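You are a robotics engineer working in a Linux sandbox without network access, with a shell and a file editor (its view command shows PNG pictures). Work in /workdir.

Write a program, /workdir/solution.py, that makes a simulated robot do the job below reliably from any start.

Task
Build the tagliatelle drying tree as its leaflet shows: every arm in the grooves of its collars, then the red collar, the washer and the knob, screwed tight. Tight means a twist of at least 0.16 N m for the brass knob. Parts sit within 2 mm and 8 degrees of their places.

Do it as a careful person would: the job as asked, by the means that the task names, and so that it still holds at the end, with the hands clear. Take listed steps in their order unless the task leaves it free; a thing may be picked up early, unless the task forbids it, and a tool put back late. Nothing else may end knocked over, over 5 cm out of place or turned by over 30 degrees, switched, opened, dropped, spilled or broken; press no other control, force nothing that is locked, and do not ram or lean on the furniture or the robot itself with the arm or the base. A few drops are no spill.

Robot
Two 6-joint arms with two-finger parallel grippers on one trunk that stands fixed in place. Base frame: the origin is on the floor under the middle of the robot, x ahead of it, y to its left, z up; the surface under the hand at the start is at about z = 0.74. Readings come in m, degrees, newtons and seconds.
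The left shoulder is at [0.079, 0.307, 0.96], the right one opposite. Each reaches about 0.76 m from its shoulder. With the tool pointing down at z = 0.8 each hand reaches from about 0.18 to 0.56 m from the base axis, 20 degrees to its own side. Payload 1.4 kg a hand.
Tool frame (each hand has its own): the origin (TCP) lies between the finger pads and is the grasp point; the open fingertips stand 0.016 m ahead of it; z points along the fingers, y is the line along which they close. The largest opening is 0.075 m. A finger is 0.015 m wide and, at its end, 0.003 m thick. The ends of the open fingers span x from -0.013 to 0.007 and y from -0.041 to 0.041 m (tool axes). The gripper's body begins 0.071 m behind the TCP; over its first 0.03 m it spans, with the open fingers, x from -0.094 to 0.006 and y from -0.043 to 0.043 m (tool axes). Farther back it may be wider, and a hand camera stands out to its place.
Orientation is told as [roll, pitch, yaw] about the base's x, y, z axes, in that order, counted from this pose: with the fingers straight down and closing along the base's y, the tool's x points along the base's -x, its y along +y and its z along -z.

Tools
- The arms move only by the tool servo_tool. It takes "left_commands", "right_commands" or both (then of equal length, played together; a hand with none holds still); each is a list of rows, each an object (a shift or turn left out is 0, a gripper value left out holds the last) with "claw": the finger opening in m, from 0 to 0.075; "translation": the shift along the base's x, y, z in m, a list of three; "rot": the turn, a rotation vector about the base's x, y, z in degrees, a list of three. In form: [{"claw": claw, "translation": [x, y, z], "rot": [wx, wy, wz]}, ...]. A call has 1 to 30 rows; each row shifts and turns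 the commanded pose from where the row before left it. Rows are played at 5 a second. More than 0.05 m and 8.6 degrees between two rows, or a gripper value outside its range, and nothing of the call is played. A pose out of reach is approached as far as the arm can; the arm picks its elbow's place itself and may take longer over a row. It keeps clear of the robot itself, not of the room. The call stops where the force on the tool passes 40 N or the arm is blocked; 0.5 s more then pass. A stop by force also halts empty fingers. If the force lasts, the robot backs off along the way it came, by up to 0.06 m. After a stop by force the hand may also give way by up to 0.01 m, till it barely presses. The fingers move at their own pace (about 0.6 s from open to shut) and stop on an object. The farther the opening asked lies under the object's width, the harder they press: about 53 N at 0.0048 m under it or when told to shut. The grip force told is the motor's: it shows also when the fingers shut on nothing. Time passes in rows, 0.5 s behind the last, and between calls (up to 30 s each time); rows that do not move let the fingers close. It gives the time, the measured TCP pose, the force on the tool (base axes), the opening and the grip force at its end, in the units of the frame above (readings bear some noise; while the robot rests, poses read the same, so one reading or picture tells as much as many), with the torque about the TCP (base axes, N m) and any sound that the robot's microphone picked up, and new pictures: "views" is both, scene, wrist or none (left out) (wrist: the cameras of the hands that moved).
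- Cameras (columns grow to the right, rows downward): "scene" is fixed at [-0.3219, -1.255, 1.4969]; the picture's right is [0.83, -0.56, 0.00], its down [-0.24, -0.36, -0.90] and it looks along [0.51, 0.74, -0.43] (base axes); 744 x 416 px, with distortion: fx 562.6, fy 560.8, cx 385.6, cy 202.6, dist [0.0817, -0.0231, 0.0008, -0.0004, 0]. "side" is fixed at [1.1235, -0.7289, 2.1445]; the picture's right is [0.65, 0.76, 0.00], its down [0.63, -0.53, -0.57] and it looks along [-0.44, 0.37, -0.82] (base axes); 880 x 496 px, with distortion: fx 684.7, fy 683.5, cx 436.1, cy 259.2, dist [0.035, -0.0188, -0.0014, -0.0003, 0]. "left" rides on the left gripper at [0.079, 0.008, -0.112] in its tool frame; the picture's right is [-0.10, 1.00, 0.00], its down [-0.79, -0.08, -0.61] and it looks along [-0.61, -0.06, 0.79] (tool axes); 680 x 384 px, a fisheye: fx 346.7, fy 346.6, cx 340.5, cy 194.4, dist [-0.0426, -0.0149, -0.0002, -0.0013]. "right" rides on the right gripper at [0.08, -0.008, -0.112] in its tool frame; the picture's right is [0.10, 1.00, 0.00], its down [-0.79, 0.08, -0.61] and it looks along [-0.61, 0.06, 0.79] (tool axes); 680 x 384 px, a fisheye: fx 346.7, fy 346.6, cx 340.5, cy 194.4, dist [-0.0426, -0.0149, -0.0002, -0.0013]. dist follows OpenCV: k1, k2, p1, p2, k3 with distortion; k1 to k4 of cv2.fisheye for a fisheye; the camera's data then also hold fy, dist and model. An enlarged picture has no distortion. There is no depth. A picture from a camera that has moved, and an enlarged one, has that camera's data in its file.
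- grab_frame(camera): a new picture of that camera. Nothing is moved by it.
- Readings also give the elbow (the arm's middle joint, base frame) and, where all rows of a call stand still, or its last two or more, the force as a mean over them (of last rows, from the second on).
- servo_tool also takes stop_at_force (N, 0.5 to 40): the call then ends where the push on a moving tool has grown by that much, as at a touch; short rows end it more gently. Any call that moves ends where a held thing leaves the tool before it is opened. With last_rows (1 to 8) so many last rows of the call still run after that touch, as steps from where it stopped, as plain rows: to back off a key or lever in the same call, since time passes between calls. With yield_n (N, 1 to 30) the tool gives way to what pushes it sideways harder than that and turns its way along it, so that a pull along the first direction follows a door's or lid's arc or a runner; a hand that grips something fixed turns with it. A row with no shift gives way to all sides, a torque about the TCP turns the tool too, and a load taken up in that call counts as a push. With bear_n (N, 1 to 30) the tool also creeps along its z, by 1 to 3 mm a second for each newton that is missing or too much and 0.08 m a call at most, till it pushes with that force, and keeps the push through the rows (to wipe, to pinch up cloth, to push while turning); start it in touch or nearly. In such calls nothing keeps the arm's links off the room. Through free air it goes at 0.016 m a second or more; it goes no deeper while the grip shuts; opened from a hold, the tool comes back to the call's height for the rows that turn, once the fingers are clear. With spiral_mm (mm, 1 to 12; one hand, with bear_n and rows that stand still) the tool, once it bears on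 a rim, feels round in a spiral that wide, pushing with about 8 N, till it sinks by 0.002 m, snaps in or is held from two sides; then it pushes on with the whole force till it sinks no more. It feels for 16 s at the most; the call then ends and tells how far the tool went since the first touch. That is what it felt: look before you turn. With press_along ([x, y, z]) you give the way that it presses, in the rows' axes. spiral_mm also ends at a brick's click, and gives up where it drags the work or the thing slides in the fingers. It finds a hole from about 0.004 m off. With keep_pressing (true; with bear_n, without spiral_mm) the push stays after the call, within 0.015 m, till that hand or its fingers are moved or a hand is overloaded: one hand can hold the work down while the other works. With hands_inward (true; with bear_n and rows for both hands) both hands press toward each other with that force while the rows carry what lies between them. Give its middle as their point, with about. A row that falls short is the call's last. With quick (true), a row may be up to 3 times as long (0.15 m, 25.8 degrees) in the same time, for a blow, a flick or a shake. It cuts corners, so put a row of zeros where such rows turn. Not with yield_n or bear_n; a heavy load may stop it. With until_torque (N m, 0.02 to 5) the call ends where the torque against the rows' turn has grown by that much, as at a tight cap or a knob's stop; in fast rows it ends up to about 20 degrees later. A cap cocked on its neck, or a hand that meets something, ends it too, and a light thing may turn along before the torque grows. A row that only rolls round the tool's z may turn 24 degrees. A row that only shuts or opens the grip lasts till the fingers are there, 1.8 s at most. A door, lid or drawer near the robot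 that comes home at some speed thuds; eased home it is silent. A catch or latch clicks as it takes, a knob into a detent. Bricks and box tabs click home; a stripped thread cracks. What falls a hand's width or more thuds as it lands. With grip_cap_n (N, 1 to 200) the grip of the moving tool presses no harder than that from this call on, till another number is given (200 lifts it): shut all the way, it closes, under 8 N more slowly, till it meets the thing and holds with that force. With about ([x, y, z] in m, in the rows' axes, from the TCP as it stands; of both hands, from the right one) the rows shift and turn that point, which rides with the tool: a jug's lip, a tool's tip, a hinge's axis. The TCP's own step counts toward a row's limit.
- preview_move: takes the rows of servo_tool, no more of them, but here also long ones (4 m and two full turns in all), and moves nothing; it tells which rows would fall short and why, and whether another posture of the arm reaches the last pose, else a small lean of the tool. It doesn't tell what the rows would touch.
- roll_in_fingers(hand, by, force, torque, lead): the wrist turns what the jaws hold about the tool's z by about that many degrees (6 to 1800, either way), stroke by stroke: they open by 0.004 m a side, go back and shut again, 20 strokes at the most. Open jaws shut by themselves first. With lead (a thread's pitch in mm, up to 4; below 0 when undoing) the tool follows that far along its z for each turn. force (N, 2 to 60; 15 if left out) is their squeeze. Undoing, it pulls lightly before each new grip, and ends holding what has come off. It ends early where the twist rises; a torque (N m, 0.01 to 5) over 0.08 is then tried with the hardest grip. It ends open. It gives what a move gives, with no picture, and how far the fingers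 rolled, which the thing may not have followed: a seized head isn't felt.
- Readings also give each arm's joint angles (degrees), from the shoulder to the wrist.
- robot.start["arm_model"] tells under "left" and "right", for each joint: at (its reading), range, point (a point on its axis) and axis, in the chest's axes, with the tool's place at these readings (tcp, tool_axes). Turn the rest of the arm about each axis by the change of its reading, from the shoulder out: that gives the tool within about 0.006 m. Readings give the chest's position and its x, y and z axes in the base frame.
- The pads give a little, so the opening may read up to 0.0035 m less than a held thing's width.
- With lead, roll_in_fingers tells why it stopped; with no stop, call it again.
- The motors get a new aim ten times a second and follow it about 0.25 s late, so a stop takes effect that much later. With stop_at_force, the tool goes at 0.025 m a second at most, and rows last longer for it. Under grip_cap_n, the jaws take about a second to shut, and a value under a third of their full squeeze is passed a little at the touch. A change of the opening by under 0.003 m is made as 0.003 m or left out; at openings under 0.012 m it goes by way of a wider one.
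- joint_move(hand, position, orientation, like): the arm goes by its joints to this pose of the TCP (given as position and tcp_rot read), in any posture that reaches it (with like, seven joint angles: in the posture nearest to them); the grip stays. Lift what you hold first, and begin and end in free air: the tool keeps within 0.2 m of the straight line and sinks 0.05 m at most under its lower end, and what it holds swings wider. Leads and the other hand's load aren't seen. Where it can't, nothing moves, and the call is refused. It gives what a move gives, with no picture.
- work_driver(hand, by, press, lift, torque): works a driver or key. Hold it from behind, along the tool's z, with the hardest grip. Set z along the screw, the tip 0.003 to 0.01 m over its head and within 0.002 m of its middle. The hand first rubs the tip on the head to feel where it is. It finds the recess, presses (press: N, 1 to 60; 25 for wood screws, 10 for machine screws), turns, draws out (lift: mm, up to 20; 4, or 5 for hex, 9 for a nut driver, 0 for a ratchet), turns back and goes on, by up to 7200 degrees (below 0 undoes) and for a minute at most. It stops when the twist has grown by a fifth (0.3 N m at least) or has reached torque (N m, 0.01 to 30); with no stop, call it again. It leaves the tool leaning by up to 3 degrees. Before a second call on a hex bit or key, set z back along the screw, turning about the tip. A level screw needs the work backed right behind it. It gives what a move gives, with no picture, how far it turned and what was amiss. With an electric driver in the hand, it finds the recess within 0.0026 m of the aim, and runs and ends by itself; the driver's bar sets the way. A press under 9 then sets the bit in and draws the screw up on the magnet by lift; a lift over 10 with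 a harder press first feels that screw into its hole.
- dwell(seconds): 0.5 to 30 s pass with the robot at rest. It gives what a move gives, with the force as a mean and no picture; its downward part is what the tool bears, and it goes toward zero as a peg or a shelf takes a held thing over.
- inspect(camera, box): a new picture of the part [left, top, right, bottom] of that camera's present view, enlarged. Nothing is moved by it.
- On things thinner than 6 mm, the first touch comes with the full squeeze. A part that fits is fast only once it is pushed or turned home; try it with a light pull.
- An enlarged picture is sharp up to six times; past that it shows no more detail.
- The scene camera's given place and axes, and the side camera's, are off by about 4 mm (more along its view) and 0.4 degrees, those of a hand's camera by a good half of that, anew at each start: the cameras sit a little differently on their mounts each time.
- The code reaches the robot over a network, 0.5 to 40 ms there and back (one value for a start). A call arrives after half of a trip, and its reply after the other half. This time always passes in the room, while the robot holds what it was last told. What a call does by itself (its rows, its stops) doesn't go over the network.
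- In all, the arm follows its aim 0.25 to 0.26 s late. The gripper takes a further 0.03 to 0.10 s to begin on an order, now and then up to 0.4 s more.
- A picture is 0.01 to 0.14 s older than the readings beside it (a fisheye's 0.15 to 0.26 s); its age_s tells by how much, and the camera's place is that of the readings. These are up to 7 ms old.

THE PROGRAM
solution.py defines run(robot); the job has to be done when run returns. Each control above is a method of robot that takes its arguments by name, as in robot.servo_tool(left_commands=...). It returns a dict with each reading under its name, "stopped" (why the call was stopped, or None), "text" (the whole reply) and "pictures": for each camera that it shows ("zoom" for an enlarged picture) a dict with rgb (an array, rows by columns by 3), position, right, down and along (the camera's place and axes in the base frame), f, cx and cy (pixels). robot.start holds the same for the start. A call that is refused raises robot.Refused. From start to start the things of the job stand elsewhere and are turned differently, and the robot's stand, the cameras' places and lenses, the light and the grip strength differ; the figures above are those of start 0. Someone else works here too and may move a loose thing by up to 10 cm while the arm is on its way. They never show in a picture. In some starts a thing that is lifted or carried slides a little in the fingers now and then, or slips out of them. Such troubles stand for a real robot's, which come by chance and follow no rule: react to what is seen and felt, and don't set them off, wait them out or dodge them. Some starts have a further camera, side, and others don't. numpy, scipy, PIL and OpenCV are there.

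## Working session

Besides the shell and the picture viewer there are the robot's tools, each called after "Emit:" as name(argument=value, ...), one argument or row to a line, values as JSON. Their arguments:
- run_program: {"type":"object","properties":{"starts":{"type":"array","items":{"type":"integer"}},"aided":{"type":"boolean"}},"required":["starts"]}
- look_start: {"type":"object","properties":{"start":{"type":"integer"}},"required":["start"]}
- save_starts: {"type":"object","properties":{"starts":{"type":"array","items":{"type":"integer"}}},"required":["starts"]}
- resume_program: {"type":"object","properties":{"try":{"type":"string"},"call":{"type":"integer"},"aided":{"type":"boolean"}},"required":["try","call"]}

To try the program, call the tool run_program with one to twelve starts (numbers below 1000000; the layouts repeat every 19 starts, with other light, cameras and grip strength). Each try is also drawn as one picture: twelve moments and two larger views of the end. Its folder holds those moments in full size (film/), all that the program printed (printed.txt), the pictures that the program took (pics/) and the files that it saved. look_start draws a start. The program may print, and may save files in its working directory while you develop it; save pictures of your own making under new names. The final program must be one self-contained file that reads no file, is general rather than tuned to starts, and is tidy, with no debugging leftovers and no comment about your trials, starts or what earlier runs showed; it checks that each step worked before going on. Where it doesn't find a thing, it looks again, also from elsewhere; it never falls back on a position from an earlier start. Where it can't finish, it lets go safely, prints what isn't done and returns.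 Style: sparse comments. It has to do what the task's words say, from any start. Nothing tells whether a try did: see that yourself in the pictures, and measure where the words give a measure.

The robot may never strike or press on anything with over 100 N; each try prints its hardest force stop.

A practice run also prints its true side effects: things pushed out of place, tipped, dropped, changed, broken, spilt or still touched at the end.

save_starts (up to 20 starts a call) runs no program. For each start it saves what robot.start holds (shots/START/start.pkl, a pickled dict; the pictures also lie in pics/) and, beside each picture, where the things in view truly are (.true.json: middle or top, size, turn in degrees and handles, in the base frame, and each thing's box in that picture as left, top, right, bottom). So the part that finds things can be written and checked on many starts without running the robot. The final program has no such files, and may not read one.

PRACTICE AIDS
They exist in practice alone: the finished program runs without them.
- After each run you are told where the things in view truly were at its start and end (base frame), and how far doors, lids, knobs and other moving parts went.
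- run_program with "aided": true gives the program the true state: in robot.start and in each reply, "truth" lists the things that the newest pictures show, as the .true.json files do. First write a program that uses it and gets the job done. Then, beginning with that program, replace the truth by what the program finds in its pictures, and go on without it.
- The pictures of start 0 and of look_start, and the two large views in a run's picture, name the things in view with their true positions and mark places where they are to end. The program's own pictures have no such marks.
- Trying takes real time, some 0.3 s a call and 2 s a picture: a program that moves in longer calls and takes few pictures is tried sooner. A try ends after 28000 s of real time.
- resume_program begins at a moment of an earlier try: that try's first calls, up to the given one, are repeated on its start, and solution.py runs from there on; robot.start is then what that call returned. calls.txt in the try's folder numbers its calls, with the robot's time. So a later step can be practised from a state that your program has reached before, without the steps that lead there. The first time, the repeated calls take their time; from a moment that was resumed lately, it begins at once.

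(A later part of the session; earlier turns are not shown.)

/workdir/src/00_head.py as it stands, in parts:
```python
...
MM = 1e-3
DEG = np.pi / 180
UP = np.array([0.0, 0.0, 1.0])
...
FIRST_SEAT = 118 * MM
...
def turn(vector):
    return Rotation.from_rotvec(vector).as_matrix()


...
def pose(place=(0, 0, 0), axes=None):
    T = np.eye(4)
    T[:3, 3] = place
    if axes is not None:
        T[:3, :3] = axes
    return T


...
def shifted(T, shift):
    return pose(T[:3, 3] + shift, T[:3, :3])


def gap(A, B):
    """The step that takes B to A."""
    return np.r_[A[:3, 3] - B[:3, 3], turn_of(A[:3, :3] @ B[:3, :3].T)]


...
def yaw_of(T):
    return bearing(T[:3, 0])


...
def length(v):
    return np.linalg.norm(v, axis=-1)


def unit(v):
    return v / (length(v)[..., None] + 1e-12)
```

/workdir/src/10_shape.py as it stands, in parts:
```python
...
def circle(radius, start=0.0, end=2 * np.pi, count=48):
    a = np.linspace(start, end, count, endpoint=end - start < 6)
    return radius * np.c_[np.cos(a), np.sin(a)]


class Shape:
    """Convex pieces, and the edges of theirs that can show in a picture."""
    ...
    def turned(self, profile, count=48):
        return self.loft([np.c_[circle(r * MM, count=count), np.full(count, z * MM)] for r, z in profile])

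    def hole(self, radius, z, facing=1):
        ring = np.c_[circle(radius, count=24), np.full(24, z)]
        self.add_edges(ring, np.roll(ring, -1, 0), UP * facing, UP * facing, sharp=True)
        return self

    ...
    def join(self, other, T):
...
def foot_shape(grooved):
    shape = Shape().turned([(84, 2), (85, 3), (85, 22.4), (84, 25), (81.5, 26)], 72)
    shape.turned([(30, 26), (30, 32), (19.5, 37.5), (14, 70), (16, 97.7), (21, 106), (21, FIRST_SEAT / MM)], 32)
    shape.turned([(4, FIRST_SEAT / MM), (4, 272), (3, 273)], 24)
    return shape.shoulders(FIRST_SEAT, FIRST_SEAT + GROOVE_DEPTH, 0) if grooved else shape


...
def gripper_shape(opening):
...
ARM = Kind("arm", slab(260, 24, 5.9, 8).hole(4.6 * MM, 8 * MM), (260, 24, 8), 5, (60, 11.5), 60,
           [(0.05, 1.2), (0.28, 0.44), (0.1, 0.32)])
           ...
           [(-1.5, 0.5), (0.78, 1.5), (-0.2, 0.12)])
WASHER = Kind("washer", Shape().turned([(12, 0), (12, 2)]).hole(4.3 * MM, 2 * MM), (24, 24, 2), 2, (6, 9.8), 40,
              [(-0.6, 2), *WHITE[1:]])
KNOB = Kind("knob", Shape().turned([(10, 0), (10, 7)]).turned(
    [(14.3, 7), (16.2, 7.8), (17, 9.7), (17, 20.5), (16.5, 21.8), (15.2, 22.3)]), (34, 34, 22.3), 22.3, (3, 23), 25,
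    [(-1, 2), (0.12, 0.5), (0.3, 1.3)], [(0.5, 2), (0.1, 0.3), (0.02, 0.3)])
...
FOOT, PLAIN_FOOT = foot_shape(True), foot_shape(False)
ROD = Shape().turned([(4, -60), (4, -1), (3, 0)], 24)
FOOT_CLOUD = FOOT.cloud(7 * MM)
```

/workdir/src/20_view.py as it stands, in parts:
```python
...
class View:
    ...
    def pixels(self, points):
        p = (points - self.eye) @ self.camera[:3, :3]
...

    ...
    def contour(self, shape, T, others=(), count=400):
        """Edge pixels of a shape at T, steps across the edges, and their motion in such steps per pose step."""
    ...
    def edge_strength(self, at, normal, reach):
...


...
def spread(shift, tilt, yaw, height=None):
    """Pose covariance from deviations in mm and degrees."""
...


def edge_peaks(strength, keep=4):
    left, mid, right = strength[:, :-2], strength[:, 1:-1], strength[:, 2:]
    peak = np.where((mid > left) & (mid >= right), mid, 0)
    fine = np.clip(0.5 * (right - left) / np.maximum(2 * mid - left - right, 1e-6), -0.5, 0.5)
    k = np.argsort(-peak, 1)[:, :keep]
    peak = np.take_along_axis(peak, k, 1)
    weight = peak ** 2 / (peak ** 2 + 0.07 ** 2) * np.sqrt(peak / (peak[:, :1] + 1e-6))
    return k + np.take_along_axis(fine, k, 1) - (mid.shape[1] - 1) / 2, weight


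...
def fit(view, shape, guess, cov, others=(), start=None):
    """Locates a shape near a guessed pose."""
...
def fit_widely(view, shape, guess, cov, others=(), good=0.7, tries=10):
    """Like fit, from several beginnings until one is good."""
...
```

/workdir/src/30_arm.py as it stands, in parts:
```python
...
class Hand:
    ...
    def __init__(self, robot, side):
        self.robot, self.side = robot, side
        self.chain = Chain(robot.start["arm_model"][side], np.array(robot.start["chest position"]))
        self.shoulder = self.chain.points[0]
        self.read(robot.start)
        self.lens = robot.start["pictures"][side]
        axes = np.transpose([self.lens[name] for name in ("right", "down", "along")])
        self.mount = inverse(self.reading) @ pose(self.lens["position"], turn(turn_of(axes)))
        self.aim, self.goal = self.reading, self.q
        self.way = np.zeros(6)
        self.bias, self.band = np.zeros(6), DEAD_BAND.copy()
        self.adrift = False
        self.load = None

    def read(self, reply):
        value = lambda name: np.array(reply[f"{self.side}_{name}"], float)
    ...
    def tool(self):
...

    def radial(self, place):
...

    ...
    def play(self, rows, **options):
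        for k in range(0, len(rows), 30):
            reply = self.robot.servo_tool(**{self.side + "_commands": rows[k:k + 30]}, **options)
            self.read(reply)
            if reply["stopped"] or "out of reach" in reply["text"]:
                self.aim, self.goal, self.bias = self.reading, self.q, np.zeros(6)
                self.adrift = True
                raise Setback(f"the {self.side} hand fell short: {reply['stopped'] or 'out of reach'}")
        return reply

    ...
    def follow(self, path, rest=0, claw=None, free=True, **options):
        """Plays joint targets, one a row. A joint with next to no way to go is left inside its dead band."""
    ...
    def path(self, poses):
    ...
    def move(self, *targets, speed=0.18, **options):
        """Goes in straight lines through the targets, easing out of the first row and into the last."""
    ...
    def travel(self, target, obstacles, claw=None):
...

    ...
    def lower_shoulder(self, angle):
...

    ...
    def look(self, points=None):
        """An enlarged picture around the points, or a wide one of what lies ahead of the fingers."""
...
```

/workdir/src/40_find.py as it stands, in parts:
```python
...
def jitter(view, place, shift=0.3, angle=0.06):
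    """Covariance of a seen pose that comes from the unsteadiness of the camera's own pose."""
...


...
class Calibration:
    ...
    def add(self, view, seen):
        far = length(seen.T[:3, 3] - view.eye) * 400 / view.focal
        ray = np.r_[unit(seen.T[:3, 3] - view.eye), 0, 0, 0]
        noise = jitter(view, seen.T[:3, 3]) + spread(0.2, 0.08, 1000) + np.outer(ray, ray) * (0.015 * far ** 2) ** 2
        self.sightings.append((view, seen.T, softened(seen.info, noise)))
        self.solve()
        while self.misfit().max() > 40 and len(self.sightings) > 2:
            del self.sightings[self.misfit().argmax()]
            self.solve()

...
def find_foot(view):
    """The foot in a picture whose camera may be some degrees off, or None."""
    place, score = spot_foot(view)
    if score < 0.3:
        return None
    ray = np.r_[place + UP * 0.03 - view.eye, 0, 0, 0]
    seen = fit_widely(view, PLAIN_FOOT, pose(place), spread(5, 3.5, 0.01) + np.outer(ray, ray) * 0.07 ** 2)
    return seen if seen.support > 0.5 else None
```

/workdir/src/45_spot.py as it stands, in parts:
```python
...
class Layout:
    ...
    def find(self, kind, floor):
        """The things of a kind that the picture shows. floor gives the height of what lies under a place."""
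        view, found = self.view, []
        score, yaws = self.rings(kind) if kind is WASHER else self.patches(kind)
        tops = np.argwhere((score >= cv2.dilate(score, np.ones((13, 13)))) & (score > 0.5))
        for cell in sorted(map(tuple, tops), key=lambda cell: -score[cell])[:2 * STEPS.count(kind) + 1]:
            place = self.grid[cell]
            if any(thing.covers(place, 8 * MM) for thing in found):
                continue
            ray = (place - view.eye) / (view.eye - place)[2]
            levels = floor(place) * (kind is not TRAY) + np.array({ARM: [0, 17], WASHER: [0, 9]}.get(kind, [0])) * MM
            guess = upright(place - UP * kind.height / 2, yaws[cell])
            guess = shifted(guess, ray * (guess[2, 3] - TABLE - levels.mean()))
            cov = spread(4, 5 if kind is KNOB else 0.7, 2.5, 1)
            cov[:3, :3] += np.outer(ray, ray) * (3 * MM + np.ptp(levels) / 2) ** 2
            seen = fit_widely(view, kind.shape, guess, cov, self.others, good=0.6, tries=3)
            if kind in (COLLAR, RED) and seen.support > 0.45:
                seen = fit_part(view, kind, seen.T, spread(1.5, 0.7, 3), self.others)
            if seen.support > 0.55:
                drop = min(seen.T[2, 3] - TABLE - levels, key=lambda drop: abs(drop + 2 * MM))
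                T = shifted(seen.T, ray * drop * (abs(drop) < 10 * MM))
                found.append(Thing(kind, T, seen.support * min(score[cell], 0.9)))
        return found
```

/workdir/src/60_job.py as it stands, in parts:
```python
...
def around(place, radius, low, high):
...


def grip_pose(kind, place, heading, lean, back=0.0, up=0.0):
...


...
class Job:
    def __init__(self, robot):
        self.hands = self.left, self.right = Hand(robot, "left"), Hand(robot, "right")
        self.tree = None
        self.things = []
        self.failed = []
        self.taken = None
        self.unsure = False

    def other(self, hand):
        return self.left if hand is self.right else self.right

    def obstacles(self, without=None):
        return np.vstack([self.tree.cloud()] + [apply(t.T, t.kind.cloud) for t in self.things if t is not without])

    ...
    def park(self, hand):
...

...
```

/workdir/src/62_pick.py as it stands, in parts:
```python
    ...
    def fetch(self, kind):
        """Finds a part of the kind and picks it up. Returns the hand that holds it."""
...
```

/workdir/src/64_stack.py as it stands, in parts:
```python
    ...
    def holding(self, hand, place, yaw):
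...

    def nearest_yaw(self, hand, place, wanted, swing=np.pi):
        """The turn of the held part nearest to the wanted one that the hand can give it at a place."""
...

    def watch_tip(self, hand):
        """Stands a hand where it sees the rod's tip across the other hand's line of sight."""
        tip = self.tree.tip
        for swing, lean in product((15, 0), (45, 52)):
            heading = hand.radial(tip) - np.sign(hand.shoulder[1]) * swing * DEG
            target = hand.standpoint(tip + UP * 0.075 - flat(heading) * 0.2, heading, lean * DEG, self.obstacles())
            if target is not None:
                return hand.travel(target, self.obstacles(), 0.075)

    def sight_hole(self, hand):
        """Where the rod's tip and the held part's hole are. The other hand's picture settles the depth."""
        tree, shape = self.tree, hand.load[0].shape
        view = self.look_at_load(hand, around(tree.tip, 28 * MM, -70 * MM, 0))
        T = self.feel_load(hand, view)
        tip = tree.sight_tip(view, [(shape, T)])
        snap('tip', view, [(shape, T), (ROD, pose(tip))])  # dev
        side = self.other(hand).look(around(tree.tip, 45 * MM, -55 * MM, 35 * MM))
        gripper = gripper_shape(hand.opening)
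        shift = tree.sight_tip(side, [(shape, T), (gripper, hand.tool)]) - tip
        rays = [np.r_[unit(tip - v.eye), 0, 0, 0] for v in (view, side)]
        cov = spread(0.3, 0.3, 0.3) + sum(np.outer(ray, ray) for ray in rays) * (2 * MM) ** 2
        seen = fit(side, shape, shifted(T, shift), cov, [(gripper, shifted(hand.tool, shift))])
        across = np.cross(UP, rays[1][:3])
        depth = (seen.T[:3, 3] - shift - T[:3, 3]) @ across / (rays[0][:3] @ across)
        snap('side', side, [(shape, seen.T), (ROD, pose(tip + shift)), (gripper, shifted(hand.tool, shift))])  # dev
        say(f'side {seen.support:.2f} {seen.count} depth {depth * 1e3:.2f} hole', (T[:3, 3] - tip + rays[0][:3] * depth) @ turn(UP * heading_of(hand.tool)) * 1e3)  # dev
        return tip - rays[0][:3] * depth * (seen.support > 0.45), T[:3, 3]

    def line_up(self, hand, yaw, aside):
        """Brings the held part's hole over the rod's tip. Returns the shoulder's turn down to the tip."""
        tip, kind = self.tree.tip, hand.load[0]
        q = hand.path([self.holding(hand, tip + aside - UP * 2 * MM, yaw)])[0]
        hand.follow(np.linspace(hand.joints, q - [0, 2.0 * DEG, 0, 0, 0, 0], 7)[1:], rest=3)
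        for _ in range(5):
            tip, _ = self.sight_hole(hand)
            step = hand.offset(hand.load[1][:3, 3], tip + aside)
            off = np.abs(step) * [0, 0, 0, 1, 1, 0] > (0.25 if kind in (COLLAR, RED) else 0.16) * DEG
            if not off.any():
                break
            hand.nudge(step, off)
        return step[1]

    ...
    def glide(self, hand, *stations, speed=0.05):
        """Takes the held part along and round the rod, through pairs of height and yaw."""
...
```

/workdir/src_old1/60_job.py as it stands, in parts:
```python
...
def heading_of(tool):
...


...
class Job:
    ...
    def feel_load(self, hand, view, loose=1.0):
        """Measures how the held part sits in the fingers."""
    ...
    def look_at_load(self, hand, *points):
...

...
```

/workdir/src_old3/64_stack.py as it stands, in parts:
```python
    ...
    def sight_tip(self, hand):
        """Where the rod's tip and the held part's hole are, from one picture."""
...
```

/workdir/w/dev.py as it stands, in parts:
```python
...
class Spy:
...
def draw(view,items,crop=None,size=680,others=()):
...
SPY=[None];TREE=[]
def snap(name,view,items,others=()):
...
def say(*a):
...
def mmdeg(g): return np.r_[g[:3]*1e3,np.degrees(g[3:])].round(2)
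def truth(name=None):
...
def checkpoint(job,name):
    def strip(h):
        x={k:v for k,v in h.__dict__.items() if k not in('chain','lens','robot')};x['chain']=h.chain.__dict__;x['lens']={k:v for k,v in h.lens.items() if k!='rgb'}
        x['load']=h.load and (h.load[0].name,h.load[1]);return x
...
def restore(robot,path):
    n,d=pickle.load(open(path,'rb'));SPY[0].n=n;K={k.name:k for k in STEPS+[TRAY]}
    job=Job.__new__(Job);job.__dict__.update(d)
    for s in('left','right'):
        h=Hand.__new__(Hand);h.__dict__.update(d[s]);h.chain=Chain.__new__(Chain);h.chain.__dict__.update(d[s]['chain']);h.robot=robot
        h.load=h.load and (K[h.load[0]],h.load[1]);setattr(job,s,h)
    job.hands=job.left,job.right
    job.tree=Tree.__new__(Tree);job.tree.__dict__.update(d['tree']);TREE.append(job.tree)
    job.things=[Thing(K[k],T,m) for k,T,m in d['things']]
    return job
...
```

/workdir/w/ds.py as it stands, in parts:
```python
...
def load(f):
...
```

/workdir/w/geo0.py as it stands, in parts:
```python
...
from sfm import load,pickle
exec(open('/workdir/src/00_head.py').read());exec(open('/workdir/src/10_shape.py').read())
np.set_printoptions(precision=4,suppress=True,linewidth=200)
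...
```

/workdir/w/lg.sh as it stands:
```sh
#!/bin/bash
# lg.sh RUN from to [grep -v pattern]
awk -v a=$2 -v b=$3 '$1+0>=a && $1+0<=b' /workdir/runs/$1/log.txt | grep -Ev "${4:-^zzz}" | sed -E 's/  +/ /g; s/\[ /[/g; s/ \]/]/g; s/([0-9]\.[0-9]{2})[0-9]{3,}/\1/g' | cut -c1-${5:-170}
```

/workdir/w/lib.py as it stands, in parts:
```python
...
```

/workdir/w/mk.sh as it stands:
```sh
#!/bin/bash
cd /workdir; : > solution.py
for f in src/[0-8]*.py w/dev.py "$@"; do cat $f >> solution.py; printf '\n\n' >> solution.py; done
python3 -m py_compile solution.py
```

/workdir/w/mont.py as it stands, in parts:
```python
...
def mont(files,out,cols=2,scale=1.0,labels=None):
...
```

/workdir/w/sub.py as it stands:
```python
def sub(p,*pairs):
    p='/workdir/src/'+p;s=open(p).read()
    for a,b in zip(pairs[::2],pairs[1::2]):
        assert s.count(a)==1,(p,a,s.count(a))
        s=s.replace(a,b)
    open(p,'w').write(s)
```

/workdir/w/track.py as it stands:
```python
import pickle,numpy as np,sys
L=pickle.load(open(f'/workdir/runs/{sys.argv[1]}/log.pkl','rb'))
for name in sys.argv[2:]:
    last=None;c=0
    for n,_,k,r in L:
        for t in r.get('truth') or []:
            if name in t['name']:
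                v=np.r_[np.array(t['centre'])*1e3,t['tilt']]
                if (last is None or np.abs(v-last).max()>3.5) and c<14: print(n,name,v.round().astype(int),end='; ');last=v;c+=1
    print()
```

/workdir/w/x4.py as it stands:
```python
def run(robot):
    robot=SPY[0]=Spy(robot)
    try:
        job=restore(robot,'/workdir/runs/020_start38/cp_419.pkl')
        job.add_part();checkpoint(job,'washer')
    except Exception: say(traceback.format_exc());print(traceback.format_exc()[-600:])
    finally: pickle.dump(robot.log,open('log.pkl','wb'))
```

```bash
cd /workdir/runs/021_start38/dbg && python3 ../../../w/mont.py /tmp/a.png 3 0.62 0428_load.jpg 0432_tip.jpg 0433_side.jpg 0438_tip.jpg 0439_side.jpg 0465_side.jpg; cd /workdir; python3 w/track.py 021_start38 washer; python3 - <<'E'
import pickle,numpy as np
L=pickle.load(open('/workdir/runs/021_start38/log.pkl','rb'))
for n,name,k,r in L:
    if n in (423,426,428,432,435,438,441,464,483):
        print(n,[ (t['name'][:6],t['centre'],t['tilt']) for t in r['truth'] if 'washer' in t['name'] or 'marble' in t['name']],r.get('right_position'))
E
```

```text
420 washer [ 343 -385  755    0]; 426 washer [ 347 -386  755    0]; 427 washer [ 347 -385  781    0]; 429 washer [ 445 -122 1036    1]; 431 washer [ 444 -123 1029    1]; 437 washer [ 447 -122 1014    1]; 443 washer [ 445 -123 1030    2]; 450 washer [ 447 -123 1014    0]; 456 washer [ 445 -124 1030    2]; 463 washer [ 446 -123 1014    1]; 469 washer [ 446 -123 1028    1]; 482 washer [ 449 -122 1014    0]; 488 washer [ 447 -123 1029    2]; 489 washer [ 443 -126 1029    1]; 
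423 [('marble', [0.452, -0.12, 0.876], 0), ('wide w', [0.343, -0.385, 0.755], 0)] None
426 [('marble', [0.452, -0.12, 0.876], 0), ('wide w', [0.347, -0.386, 0.755], 0)] [0.3421, -0.3834, 0.7575]
428 [('marble', [0.452, -0.12, 0.876], 0), ('wide w', [0.347, -0.385, 0.781], 0)] None
432 [('marble', [0.452, -0.12, 0.876], 0), ('wide w', [0.444, -0.123, 1.029], 1)] None
435 [('marble', [0.452, -0.12, 0.876], 0), ('wide w', [0.445, -0.123, 1.029], 1)] None
438 [('marble', [0.452, -0.12, 0.876], 0), ('wide w', [0.447, -0.122, 1.014], 1)] None
441 [('marble', [0.452, -0.12, 0.876], 0), ('wide w', [0.447, -0.122, 1.014], 0)] None
464 [('marble', [0.452, -0.12, 0.876], 0), ('wide w', [0.446, -0.123, 1.014], 1)] None
483 [('marble', [0.452, -0.12, 0.876], 0), ('wide w', [0.449, -0.122, 1.014], 0)] None
```

View /tmp/a.png

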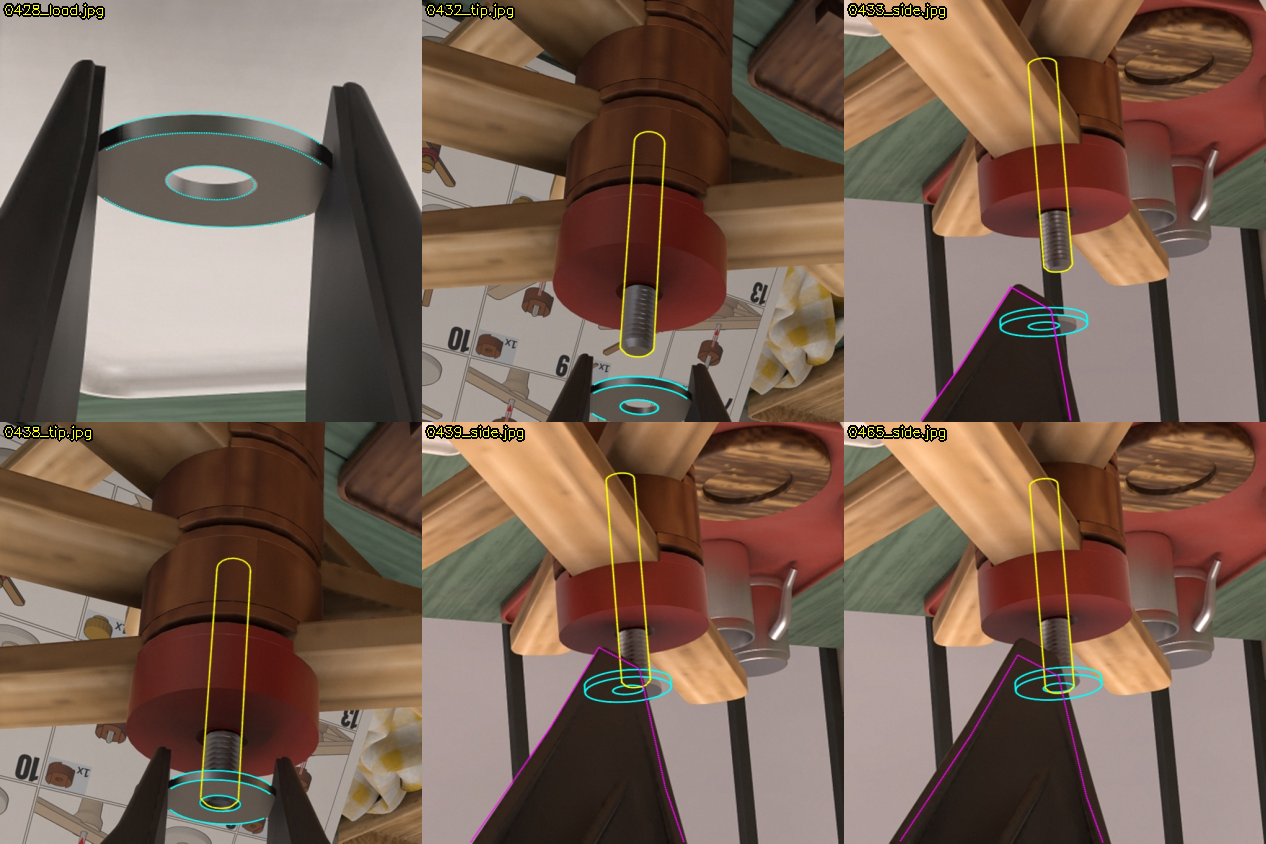

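```bash
cd /workdir && cat > w/t12.py <<'E'
from ds import *
fs=sorted(glob.glob('../runs/02[01]_*/views/*_close.pkl'))
for f in fs:
    v=load(f);T=v.d['poses'][0]
    w=[P for k,P in v.parts if k is WASHER]
    if not w or length((w[0]-T)[:2,3])>0.012: continue
    out=[]
    base=Shape().turned([(12,0),(12,2)],96)
    T=fit(v,base,T,spread(3,1,.01),start=T).T
    for r in (4.0,4.1,4.2,4.3,4.4):
        s=Shape().hole(r*MM,2*MM);at,n,J=v.contour(s,T)
        out.append(f'{r}:{v.edge_strength(at,n,0).mean():.3f}')
    for th in (1.6,1.8,2,2.2):
        out.append(f't{th}:{fit(v,Shape().turned([(12,0),(12,th)],96),T,spread(3,1,.01),start=T).support:.2f}')
    print(f[8:30],T[:3,3]*1e3,' '.join(out))
E
cd w; python3 t12.py; cd ..; python3 - <<'E'
import pickle,numpy as np
L=pickle.load(open('/workdir/runs/021_start38/log.pkl','rb'))
for n,name,k,r in L:
    if n in (422,424,425,426,427):
        print(n,[ (t['name'][:6],t['centre'],t['size']) for t in r['truth'] if 'washer' in t['name'] or 'knob' in t['name']],r.get('right_position'),r.get('right_force'))
E
```

```text
020_start21/views/0515 [ 498.2736 -293.0067  752.3894] 4.0:0.093 4.1:0.070 4.2:0.058 4.3:0.167 4.4:0.282 t1.6:0.85 t1.8:0.83 t2:0.72 t2.2:0.63
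020_start31/views/1336 [ 446.3934 -335.1309  753.4863] 4.0:0.061 4.1:0.038 4.2:0.068 4.3:0.150 4.4:0.230 t1.6:0.83 t1.8:0.81 t2:0.69 t2.2:0.55
020_start38/views/0423 [ 345.1229 -387.356   754.3012] 4.0:0.081 4.1:0.070 4.2:0.046 4.3:0.070 4.4:0.155 t1.6:0.78 t1.8:0.77 t2:0.68 t2.2:0.61
021_start38/views/0423 [ 345.3182 -387.4712  753.925 ] 4.0:0.090 4.1:0.072 4.2:0.048 4.3:0.140 4.4:0.251 t1.6:0.73 t1.8:0.73 t2:0.66 t2.2:0.61
422 [('wide w', [0.343, -0.385, 0.755], [0.024, 0.024, 0.002]), ('brass ', [0.351, -0.465, 0.756], [0.034, 0.034, 0.023])] [0.327, -0.3758, 0.7935] [3.7, -2.9, -1.9]
424 [('wide w', [0.343, -0.385, 0.755], [0.024, 0.024, 0.002]), ('brass ', [0.351, -0.465, 0.756], [0.034, 0.034, 0.023])] [0.3364, -0.3813, 0.7575] [-0.6, 1.8, 8.5]
425 [('wide w', [0.346, -0.387, 0.755], [0.024, 0.024, 0.002]), ('brass ', [0.354, -0.467, 0.756], [0.034, 0.034, 0.023])] [0.3397, -0.3821, 0.7575] [-5.6, 2.3, 6.8]
426 [('wide w', [0.347, -0.386, 0.755], [0.024, 0.024, 0.002]), ('brass ', [0.355, -0.467, 0.756], [0.034, 0.034, 0.023])] [0.3421, -0.3834, 0.7575] [-4.1, 0.8, 3.3]
427 [('wide w', [0.347, -0.385, 0.781], [0.024, 0.024, 0.002]), ('brass ', [0.355, -0.467, 0.756], [0.034, 0.034, 0.023])] [0.342, -0.3828, 0.7842] [0.1, 1.5, -5.6]
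```

```bash
cd /workdir && cat > w/t12.py <<'E'
from ds import *
fs=sorted(glob.glob('../runs/02[01]_*/views/*_close.pkl'))
for f in fs:
    v=load(f);T=v.d['poses'][0]
    w=[P for k,P in v.parts if k is WASHER]
    if not w or length((w[0]-T)[:2,3])>0.012: continue
    out=[]
    for th in (1.4,1.5,1.6,1.7,1.8):
        F=fit(v,Shape().turned([(12,0),(12,th)],96),T,spread(3,1,.01),start=T)
        e=[]
        rs=np.arange(4.2,4.7,.05)
        for r in rs:
            s=Shape().hole(r*MM,th*MM);at,n,J=v.contour(s,F.T);e.append(v.edge_strength(at,n,0).mean())
        out.append(f't{th}:{F.support:.2f} r{rs[np.argmax(e)]:.2f} {max(e):.2f}')
    print(f[8:30],F.T[:3,3]*1e3,' | '.join(out))
v=load('../runs/021_start38/views/0428_load.pkl');T=v.d['poses'][0];ray=unit(T[:3,3]-v.eye)
for r in (4.3,4.4,4.45,4.5,4.6):
  for th in (1.5,1.6,1.7):
    s=Shape().turned([(12,0),(12,th)],96).hole(r*MM,th*MM)
    F=fit_widely(v,s,T,spread(.5,1,.01)+np.outer([*ray,0,0,0],[*ray,0,0,0])*25e-6,good=.95,tries=5);print(r,th,f'{F.support:.2f}',round((F.T-T)[:3,3]@ray*1e3,2),end=' | ')
  print()
E
cd w; python3 t12.py
```

```text
020_start21/views/0515 [ 497.9226 -293.0393  752.714 ] t1.4:0.75 r4.20 0.35 | t1.5:0.80 r4.25 0.35 | t1.6:0.85 r4.30 0.35 | t1.7:0.87 r4.35 0.35 | t1.8:0.83 r4.40 0.35
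020_start31/views/1336 [ 446.0973 -335.121   753.7541] t1.4:0.73 r4.20 0.27 | t1.5:0.78 r4.20 0.29 | t1.6:0.83 r4.25 0.29 | t1.7:0.84 r4.30 0.29 | t1.8:0.81 r4.40 0.29
020_start38/views/0423 [ 345.0401 -387.2976  754.4649] t1.4:0.70 r4.20 0.27 | t1.5:0.74 r4.20 0.29 | t1.6:0.78 r4.25 0.29 | t1.7:0.79 r4.35 0.29 | t1.8:0.77 r4.40 0.29
021_start38/views/0423 [ 345.056  -387.3603  754.2247] t1.4:0.67 r4.20 0.32 | t1.5:0.70 r4.25 0.32 | t1.6:0.73 r4.30 0.32 | t1.7:0.75 r4.35 0.33 | t1.8:0.73 r4.40 0.32
4.3 1.5 0.90 -7.02 | 4.3 1.6 0.93 -5.93 | 4.3 1.7 0.93 -4.73 | 
4.4 1.5 0.90 -6.58 | 4.4 1.6 0.94 -5.37 | 4.4 1.7 0.94 -4.25 | 
4.45 1.5 0.89 -6.36 | 4.45 1.6 0.93 -5.12 | 4.45 1.7 0.94 -3.97 | 
4.5 1.5 0.87 -6.17 | 4.5 1.6 0.92 -4.86 | 4.5 1.7 0.92 -3.69 | 
4.6 1.5 0.83 -6.33 | 4.6 1.6 0.88 -4.76 | 4.6 1.7 0.89 -3.37 | 
```

```bash
cd /workdir && python3 - <<'E'
import pickle,numpy as np
L=pickle.load(open('/workdir/runs/021_start38/log.pkl','rb'))
for n,name,k,r in L:
    if 'left_position' in r and n>=430 and n%3==1: print(n,r['time_s'],r['left_position'],r['left_tcp_rot'],r['left_joint angles'])
E
cd w && python3 - <<'E'
from sub import sub
sub('10_shape.py','''Shape().turned([(12, 0), (12, 2)]).hole(4.3 * MM, 2 * MM), (24, 24, 2), 2, (6, 9.8), 40,''',
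'''Shape().turned([(12, 0), (12, 1.7)], 72).hole(4.35 * MM, 1.7 * MM), (24, 24, 1.7), 1.7, (6.5, 11), 40,''')
E
cat > t13.py <<'E'
from ds import *
ims=[]
for n in (432,435,438,441,445,448,451):
    v=load(f'../runs/021_start38/views/{n:04d}_tip.pkl');s=load(f'../runs/021_start38/views/{n+1:04d}_side.pkl')
    T0,tip=v.d['poses'][0],v.d['poses'][1][:3,3];ray=unit(T0[:3,3]-v.eye);r6=np.r_[ray,0,0,0]
    F=fit_widely(v,WASHER.shape,shifted(T0,-ray*4.5e-3),spread(.5,1,.01)+np.outer(r6,r6)*9e-6,good=.9,tries=3);T=F.T
    shift=s.d['poses'][1][:3,3]-tip;tool=v.d['tool'];G=gripper_shape(v.d['opening'])
    ray2=unit(tip-s.eye);q6=np.r_[ray2,0,0,0]
    g=fit(s,G,shifted(tool,shift),spread(1,.1,.1)+np.outer(q6,q6)*1e-6)
    across=np.cross(UP,ray2);dep=lambda d:d@across/(ray@across)*1e3
    sh=g.T[:3,3]-tool[:3,3]
    seen=fit(s,WASHER.shape,shifted(T,sh),spread(.3,.3,.3)+np.outer(r6,r6)*4e-6+np.outer(q6,q6)*.25e-6,[(G,g.T)])
    print(n,f'{F.support:.2f} moved {(T-T0)[:3,3]@ray*1e3:.2f} grip {g.support:.2f} {dep(sh-shift):.2f} {(sh-shift)[2]*1e3:.2f} washer {seen.support:.2f} {seen.count} {dep(seen.T[:3,3]-T[:3,3]-shift):.2f}')
    s.blockers.append((G,g.T));ims.append(draw(s,[(WASHER.shape,seen.T),(ROD,pose(tip+shift+UP*0))][:1],crop=True,size=300))
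mont(ims,'/tmp/a.png',4)
E
python3 t13.py
```

```text
430 977.9 [0.3623, 0.0424, 1.0976] [10.3, -46.7, -73.2] [36.1, -1.7, 0.0, 89.3, 47.2, 73.2, -25.6]
457 1009.5 [0.3633, 0.041, 1.0994] [10.6, -47.0, -73.7] [36.2, -1.5, 0.0, 88.9, 47.1, 73.1, -25.7]
460 1014.3 [0.3634, 0.0408, 1.0996] [10.7, -47.0, -73.7] [36.2, -1.5, 0.0, 88.9, 47.1, 73.0, -25.7]
463 1017.0 [0.3634, 0.0407, 1.0997] [10.7, -47.1, -73.7] [36.2, -1.5, 0.0, 88.8, 47.1, 73.0, -25.8]
466 1019.5 [0.3635, 0.0407, 1.0998] [10.7, -47.1, -73.8] [36.2, -1.5, 0.0, 88.8, 47.1, 73.0, -25.8]
469 1021.9 [0.3634, 0.0406, 1.0999] [10.7, -47.1, -73.8] [36.2, -1.5, 0.0, 88.8, 47.1, 73.0, -25.8]
432 0.87 moved -4.79 grip 0.71 1.47 -1.34 washer 0.83 56 -0.14
435 0.87 moved -5.16 grip 0.74 1.69 -1.12 washer 0.85 54 -0.40
438 0.89 moved -4.96 grip 0.72 0.77 -0.43 washer 0.84 52 -1.03
441 0.90 moved -4.73 grip 0.71 0.86 -0.45 washer 0.85 52 -0.98
445 0.88 moved -5.79 grip 0.75 1.49 -1.09 washer 0.86 54 -0.53
448 0.87 moved -5.91 grip 0.68 1.65 -1.22 washer 0.84 53 0.04
451 0.90 moved -4.82 grip 0.71 0.81 -0.44 washer 0.86 50 -0.89
```

View /tmp/a.png

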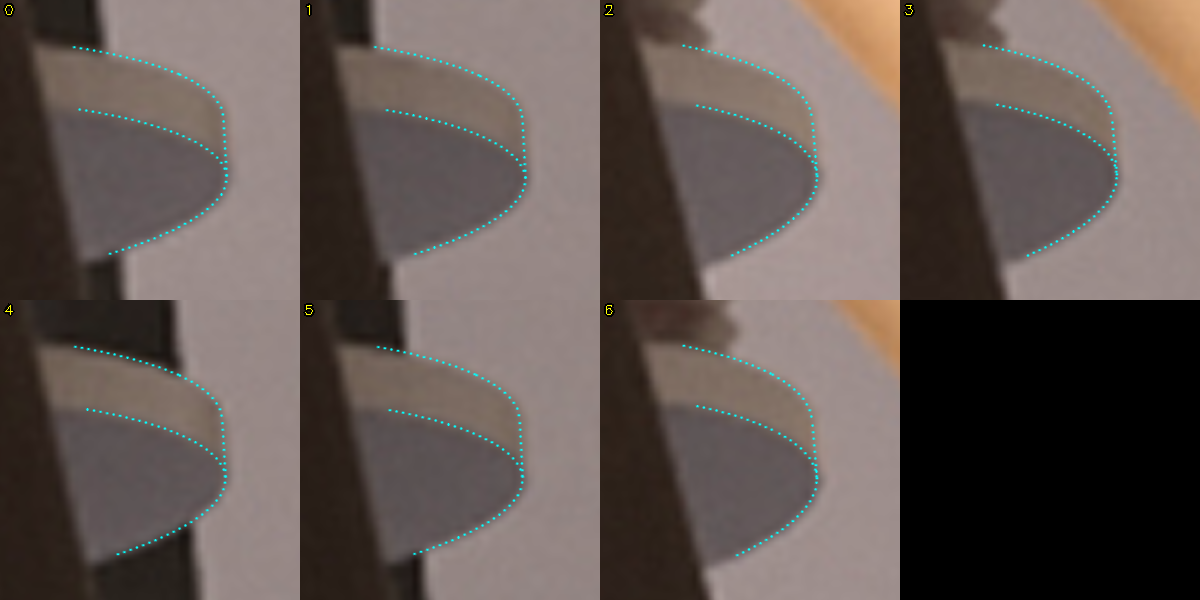

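```bash
cd /workdir/w && cat > t14.py <<'E'
from ds import *
ims=[]
for f in ('0432_tip','0433_side','0438_tip','0446_side'):
    v=load(f'../runs/021_start38/views/{f}.pkl');T=v.d['poses'][1]
    p=v.pixels(T[:3,3]-UP*5e-3);k=v.focal/length(T[:3,3]-v.eye)*1e-3;h=11*k;o=p-h;s=600/2/h
    im=cv2.warpAffine(v.rgb[:,:,::-1],np.array([[s,0,-o[0]*s],[0,s,-o[1]*s]]),(600,600),flags=cv2.INTER_CUBIC)
    im=np.clip(im*1.6,0,255).astype(np.uint8)
    for x in (v.contour(ROD,T,count=250)[0]-o)*s: cv2.circle(im,(int(x[0]*16),int(x[1]*16)),14,(0,255,255),-1,cv2.LINE_AA,4)
    ims.append(im)
mont(ims,'/tmp/a.png',4,0.55)
E
python3 t14.py
```

```text
(no output)
```

View /tmp/a.png

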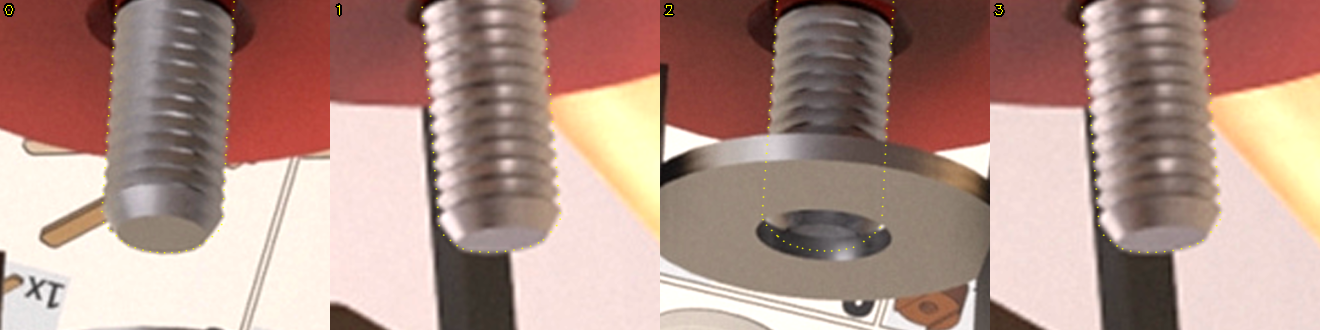

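```bash
cd /workdir/w && python3 - <<'E'
from sub import sub
sub('10_shape.py','ROD = Shape().turned([(4, -60), (4, -1), (3, 0)], 24)','ROD = Shape().turned([(3.9, -60), (3.9, -2), (2.8, 0)], 24)',
'[(4, FIRST_SEAT / MM), (4, 272), (3, 273)]','[(4, FIRST_SEAT / MM), (4, 271), (2.8, 273)]')
sub('30_arm.py','''        self.load = None

''','''        self.load = self.other = None

''','''            self.read(reply)
            if reply''','''            self.read(reply)
            self.other.read(reply)
            if reply''')
sub('60_job.py','''        self.tree = None
        self.things = []''','''        self.left.other, self.right.other = self.right, self.left
        self.tree = None
        self.things = []''','''    def other(self, hand):
        return self.left if hand is self.right else self.right

''','')
import re,glob
for f in glob.glob('../src/*.py'):
    s=open(f).read();t=re.sub(r'self\.other\((\w+)\)',r'\1.other',s)
    if t!=s: open(f,'w').write(t)
s=open('../src/64_stack.py').read()
a=s.index('    def sight_hole(');b=s.index('    def line_up(')
s=s[:a]+'''    def sight_hole(self, hand):
        """Where the rod's tip and the held part's hole are. The other hand's picture settles the depth."""
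        tree, kind, gripper = self.tree, hand.load[0], gripper_shape(hand.opening)
        view = self.look_at_load(hand, around(tree.tip, 28 * MM, -70 * MM, 0))
        T = self.feel_load(hand, view)
        tip = tree.sight_tip(view, [(kind.shape, T)])
        snap('tip', view, [(kind.shape, T), (ROD, pose(tip))])  # dev
        side = hand.other.look(around(tree.tip, 45 * MM, -55 * MM, 35 * MM))
        shift = tree.sight_tip(side, [(kind.shape, T), (gripper, hand.tool)]) - tip
        ray, side_ray = unit(tip - view.eye), unit(tip - side.eye)
        cov = spread(0.3, 0.3, 0.3) + along(ray, 2 * MM) + along(side_ray, MM)
        fingers = fit(side, gripper, shifted(hand.tool, shift), cov, [(kind.shape, shifted(T, shift))]).T
        shape = ARM_HOLE if kind is ARM else kind.shape
        seen = fit_widely(side, shape, shifted(T, shift), cov, [(gripper, fingers)], tries=3)
        across = np.cross(UP, side_ray)
        depth = (seen.T[:3, 3] - shift - T[:3, 3]) @ across / (ray @ across)
        snap('side', side, [(shape, seen.T), (ROD, pose(tip + shift)), (gripper, fingers)])  # dev
        say(f'side {seen.support:.2f} {seen.count} depth {depth * 1e3:.2f} hole', (T[:3, 3] - tip + ray * depth) @ turn(UP * heading_of(hand.tool)) * 1e3)  # dev
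        return tip - ray * depth * (seen.support > 0.5), T[:3, 3]

'''+s[b:]
s=s.replace('product((15, 0), (45, 52))','product((15, 0), (43, 50))').replace('tip + UP * 0.075 - flat','tip + UP * 0.11 - flat')
open('../src/64_stack.py','w').write(s)
sub('20_view.py','''def edge_peaks(''','''def along(ray, shift):
    """Pose covariance of a shift along a ray."""
    return np.pad(np.outer(ray, ray), (0, 3)) * shift ** 2


def edge_peaks(''')
sub('40_find.py','''        ray = np.r_[unit(seen.T[:3, 3] - view.eye), 0, 0, 0]
        noise = jitter(view, seen.T[:3, 3]) + spread(0.2, 0.08, 1000) + np.outer(ray, ray) * (0.015 * far ** 2) ** 2
''','''        ray = unit(seen.T[:3, 3] - view.eye)
        noise = jitter(view, seen.T[:3, 3]) + spread(0.2, 0.08, 1000) + along(ray, 0.015 * far ** 2)
''','''    ray = np.r_[place + UP * 0.03 - view.eye, 0, 0, 0]
    seen = fit_widely(view, PLAIN_FOOT, pose(place), spread(5, 3.5, 0.01) + np.outer(ray, ray) * 0.07 ** 2)
''','''    seen = fit_widely(view, PLAIN_FOOT, pose(place), spread(5, 3.5, 0.01) + along(place + UP * 0.03 - view.eye, 0.07))
''')
sub('45_spot.py','''            cov = spread(4, 5 if kind is KNOB else 0.7, 2.5, 1)
            cov[:3, :3] += np.outer(ray, ray) * (3 * MM + np.ptp(levels) / 2) ** 2
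''','''            cov = spread(4, 5 if kind is KNOB else 0.7, 2.5, 1) + along(ray, 3 * MM + np.ptp(levels) / 2)
''')
sub('10_shape.py','ROD = Shape()','ARM_HOLE = Shape().hole(4.6 * MM, 8 * MM)\nROD = Shape()')
s=open('dev.py').read()
s=s.replace("if k not in('chain','lens','robot')","if k not in('chain','lens','robot','other')").replace("    job.hands=job.left,job.right\n","    job.hands=job.left,job.right;job.left.other,job.right.other=job.right,job.left\n")
open('dev.py','w').write(s)
E
cd .. && w/mk.sh w/x4.py && grep -n "other(" src/*.py
```

```text
(no output)
```

Emit:
resume_program(
  try="020_start38",
  call=419,
  aided=true,
)

```text
start 38: the program ran to its end; ended at 1013 s after 37 calls; force stops 0; side effects: none; picture: runs/022_start38/film.png
truly, at the start (base frame, m): marble tree foot middle [0.503, -0.122, 0.876], turned 166.0 degrees; drying arm middle [0.433, 0.272, 0.761], turned 1.0 degrees; drying arm middle [0.434, 0.224, 0.761], turned 1.0 degrees; drying arm middle [0.436, 0.176, 0.761], turned 1.0 degrees; drying arm middle [0.437, 0.128, 0.761], turned 1.0 degrees; drying arm middle [0.438, 0.08, 0.761], turned 1.0 degrees; drying arm middle [0.439, 0.032, 0.761], turned 1.0 degrees; grooved collar middle [0.436, -0.557, 0.751], turned 37.0 degrees; grooved collar middle [0.613, -0.492, 0.751], turned -81.0 degrees; grooved collar middle [0.394, -0.301, 0.756], turned -133.0 degrees; grooved collar middle [0.414, -0.429, 0.756], turned -145.0 degrees; grooved collar middle [0.323, -0.329, 0.756], turned -106.0 degrees; red top collar middle [0.487, -0.317, 0.752], turned -70.0 degrees; wide washer middle [0.343, -0.385, 0.755], turned -90.0 degrees; brass knob middle [0.351, -0.465, 0.756], turned 100.0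 degrees; drying arm tray middle [0.436, 0.152, 0.748], turned -89.0 degrees
truly, at the end (base frame, m): marble tree foot middle [0.452, -0.12, 0.876], turned 162.0 degrees; drying arm middle [0.453, -0.12, 0.981], turned -49.0 degrees; drying arm middle [0.452, -0.12, 0.957], turned -79.0 degrees; drying arm middle [0.452, -0.12, 0.933], turned -108.0 degrees; drying arm middle [0.453, -0.12, 0.862], turned -19.0 degrees; drying arm middle [0.452, -0.119, 0.909], turned 41.0 degrees; drying arm middle [0.453, -0.12, 0.886], turned 12.0 degrees; grooved collar middle [0.452, -0.12, 0.945], turned 86.0 degrees; grooved collar middle [0.452, -0.119, 0.969], turned -64.0 degrees; grooved collar middle [0.453, -0.12, 0.874], turned -3.0 degrees; grooved collar middle [0.452, -0.12, 0.921], turned -123.0 degrees; grooved collar middle [0.452, -0.119, 0.898], turned -153.0 degrees; red top collar middle [0.453, -0.12, 0.99], turned -49.0 degrees; wide washer middle [0.452, -0.12, 0.998], turned -44.0 degrees; drying arm tray middle [0.436, 0.152, 0.748], turned -89.0 degrees; leaflet middle [0.736, -0.096, 0.873], turned -89.0 degrees
```

```bash
cd /workdir; R=$(ls runs | tail -1); w/lg.sh $R 419 520 'zzz' 200
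```

```text
421 954s survey t0.70 w0.62 k0.83
421 954s grasp [0.19 -10. 34. 0. 0. 46. 16.86]
423 959s close 0.71 [-0.08 -0.29 0.54 -0.5 0.14 -0.29]
427 965s gripped 0.0214 [-1.94 0.3 -0.14 0.03 0.13 0.04]
429 967s load 0.93 [0.66 0.08 -0.08 -0.07 0.2 0.2] tilt 0.6 open 0.0214
429 967s checkpoint picked12
433 982s load 0.85 [0.24 0.01 -0.1 -0. -0.03 -0.09] tilt 2.0 open 0.0214
433 982s rod 0.69 0.88 [1.46 1.15 -0.57] [0.03 0.09 0.67]
434 982s rod 0.74 0.93 [1.07 0.68 -1.38] [-0.16 -0.79 0.68]
434 982s side 0.90 73 depth 0.01 hole [-3.67 0.9 11.65]
436 986s load 0.80 [-0.22 -0.04 0.09 -0.08 -0.02 -0.17] tilt 2.1 open 0.0214
436 986s rod 0.70 0.88 [1.23 2.08 -0.74] [0.07 0.1 0.7]
437 986s rod 0.71 0.94 [0.76 0.95 -1.21] [-0.03 -0.77 0.69]
437 986s side 0.90 73 depth 0.37 hole [-3.4 0.09 11.86]
439 990s load 0.83 [0.26 0.05 -0.11 0.03 -0.01 0.14] tilt 2.6 open 0.0214
439 990s rod 0.67 0.87 [1.37 2.03 -0.97] [0.05 0.11 0.68]
440 990s rod 0.70 0.93 [1.04 0.83 -1.23] [-0.1 -0.82 0.73]
440 990s side 0.89 73 depth 0.09 hole [-1.39 0.06 12.82]
442 995s load 0.80 [0.03 -0. -0.02 -0.01 -0. 0.03] tilt 2.2 open 0.0214
442 995s rod 0.70 0.89 [1.08 2.12 -0.57] [0.07 0.1 0.65]
443 995s rod 0.70 0.93 [1.15 0.95 -1.07] [-0.13 -0.83 0.72]
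443 995s side 0.89 73 depth -0.15 hole [-2.95 -0.01 12.06]
445 999s load 0.83 [0.17 0.01 -0.06 0.01 -0.06 0.09] tilt 2.4 open 0.0214
445 999s rod 0.68 0.87 [1.3 2.02 -0.69] [0.08 0.06 0.7]
446 999s rod 0.70 0.94 [0.61 1.39 -0.72] [-0.03 -0.77 0.7]
446 999s side 0.84 73 depth -0.09 hole [-2.45 -0.07 12.36]
448 1002s load 0.80 [0.02 0.02 0.02 0.14 -0.25 -0.1] tilt 0.2 open 0.0214
448 1002s rod 0.72 0.73 [1.24 1.97 -0.33] [0.33 0.26 0.49]
449 1002s rod 0.72 0.00 [0.7 1.24 -0.88] [0. 0. 0.]
449 1002s side 0.94 69 depth -0.48 hole [-0.56 -0.11 -5.26]
451 1007s glide [1.39 1.05 0.5 0.08 -0.13 -0.11] [7.6 3.9 3.9]
456 1013s top 0.99 trunk 0.75 above -0.51 yaw 51.0 off -0.0 [-0.02 -0.27 -2.01 0.04 -0.18 0.04] | TRUE wide above -1 off ideal -26 tilt 0
456 1013s checkpoint washer
```

```bash
cd /workdir && cat > w/x5.py <<'E'
def kt():
    t=[t for t in SPY[0].truth if 'knob' in t['name']];f=truth('marble')
    return (t and (t[0]['centre'],t[0]['foot_top_z'],t[0]['yaw'],t[0]['tilt']),f and f[0][1:])
def arc(hand,place,a,b,lean):
    n=int(abs(b-a)/(7*DEG))+1
    return hand.path([grip_pose(KNOB,place,h,lean) for h in np.linspace(a,b,n+1)[1:]])
def run(robot):
    robot=SPY[0]=Spy(robot)
    try:
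        job=restore(robot,'/workdir/runs/022_start38/cp_456.pkl');tree=job.tree
        hand=job.fetch(KNOB);checkpoint(job,'knob')
        job.park(hand.other)
        top=tree.tip+UP*20*MM
        middle=yaw_of(hand.tool@hand.load[1])-heading_of(hand.tool)+hand.radial(top)
        first=job.nearest_yaw(hand,top,middle+45*DEG);last=job.nearest_yaw(hand,tree.tip,middle-65*DEG)
        say('range',(first-middle)/DEG,(last-middle)/DEG)
        hand.travel(job.holding(hand,top,first),job.obstacles())
        job.watch_tip(hand.other)
        angle=job.line_up(hand,first,np.zeros(3))
        checkpoint(job,'lined')
        hand.lower_shoulder(angle+0.7*DEG);say(kt(),hand.force)
        tip,hole=job.sight_hole(hand);say(kt())
        job.park(hand.other);checkpoint(job,'pressed')
        z=(hand.tool@hand.load[1])[2,3]
        job.glide(hand,(z-3*MM,first),(z-3*MM,last),speed=0.05);say(kt(),robot.last['right_moment'])
        job.feel_load(hand,job.look_at_load(hand));say(kt())
        checkpoint(job,'turned')
        job.glide(hand,(z+6*MM,last));job.feel_load(hand,job.look_at_load(hand));say('pulled',kt(),hand.force)
        job.glide(hand,(z-1*MM,last))
        hand.fingers(0.047);hand.load=None;say('open',kt())
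        lean=52*DEG;radial=hand.radial(tree.place);a,b=radial+55*DEG,radial-55*DEG
        place=tree.tip-UP*2*MM
        hand.move(grip_pose(KNOB,place,b,lean),speed=0.05)
        for k in range(6):
            hand.follow(arc(hand,place,b,a,lean),rest=2);say('back',mmdeg(gap(hand.tool,grip_pose(KNOB,place,a,lean))),robot.last['right_moment'],kt())
            hand.fingers(0,15)
            hand.follow(arc(hand,place,a,b,lean),rest=2,free=False);say('stroke',hand.opening,mmdeg(gap(hand.tool,grip_pose(KNOB,place,b,lean))),robot.last['right_moment'],kt())
            hand.fingers(0.047)
        checkpoint(job,'six')
        snap('end',hand.look(around(place,.03,-.03,.03)),[])
    except Exception: say(traceback.format_exc());print(traceback.format_exc()[-600:])
    finally: pickle.dump(robot.log,open('log.pkl','wb'))
E
w/mk.sh w/x5.py
```

```text
(no output)
```

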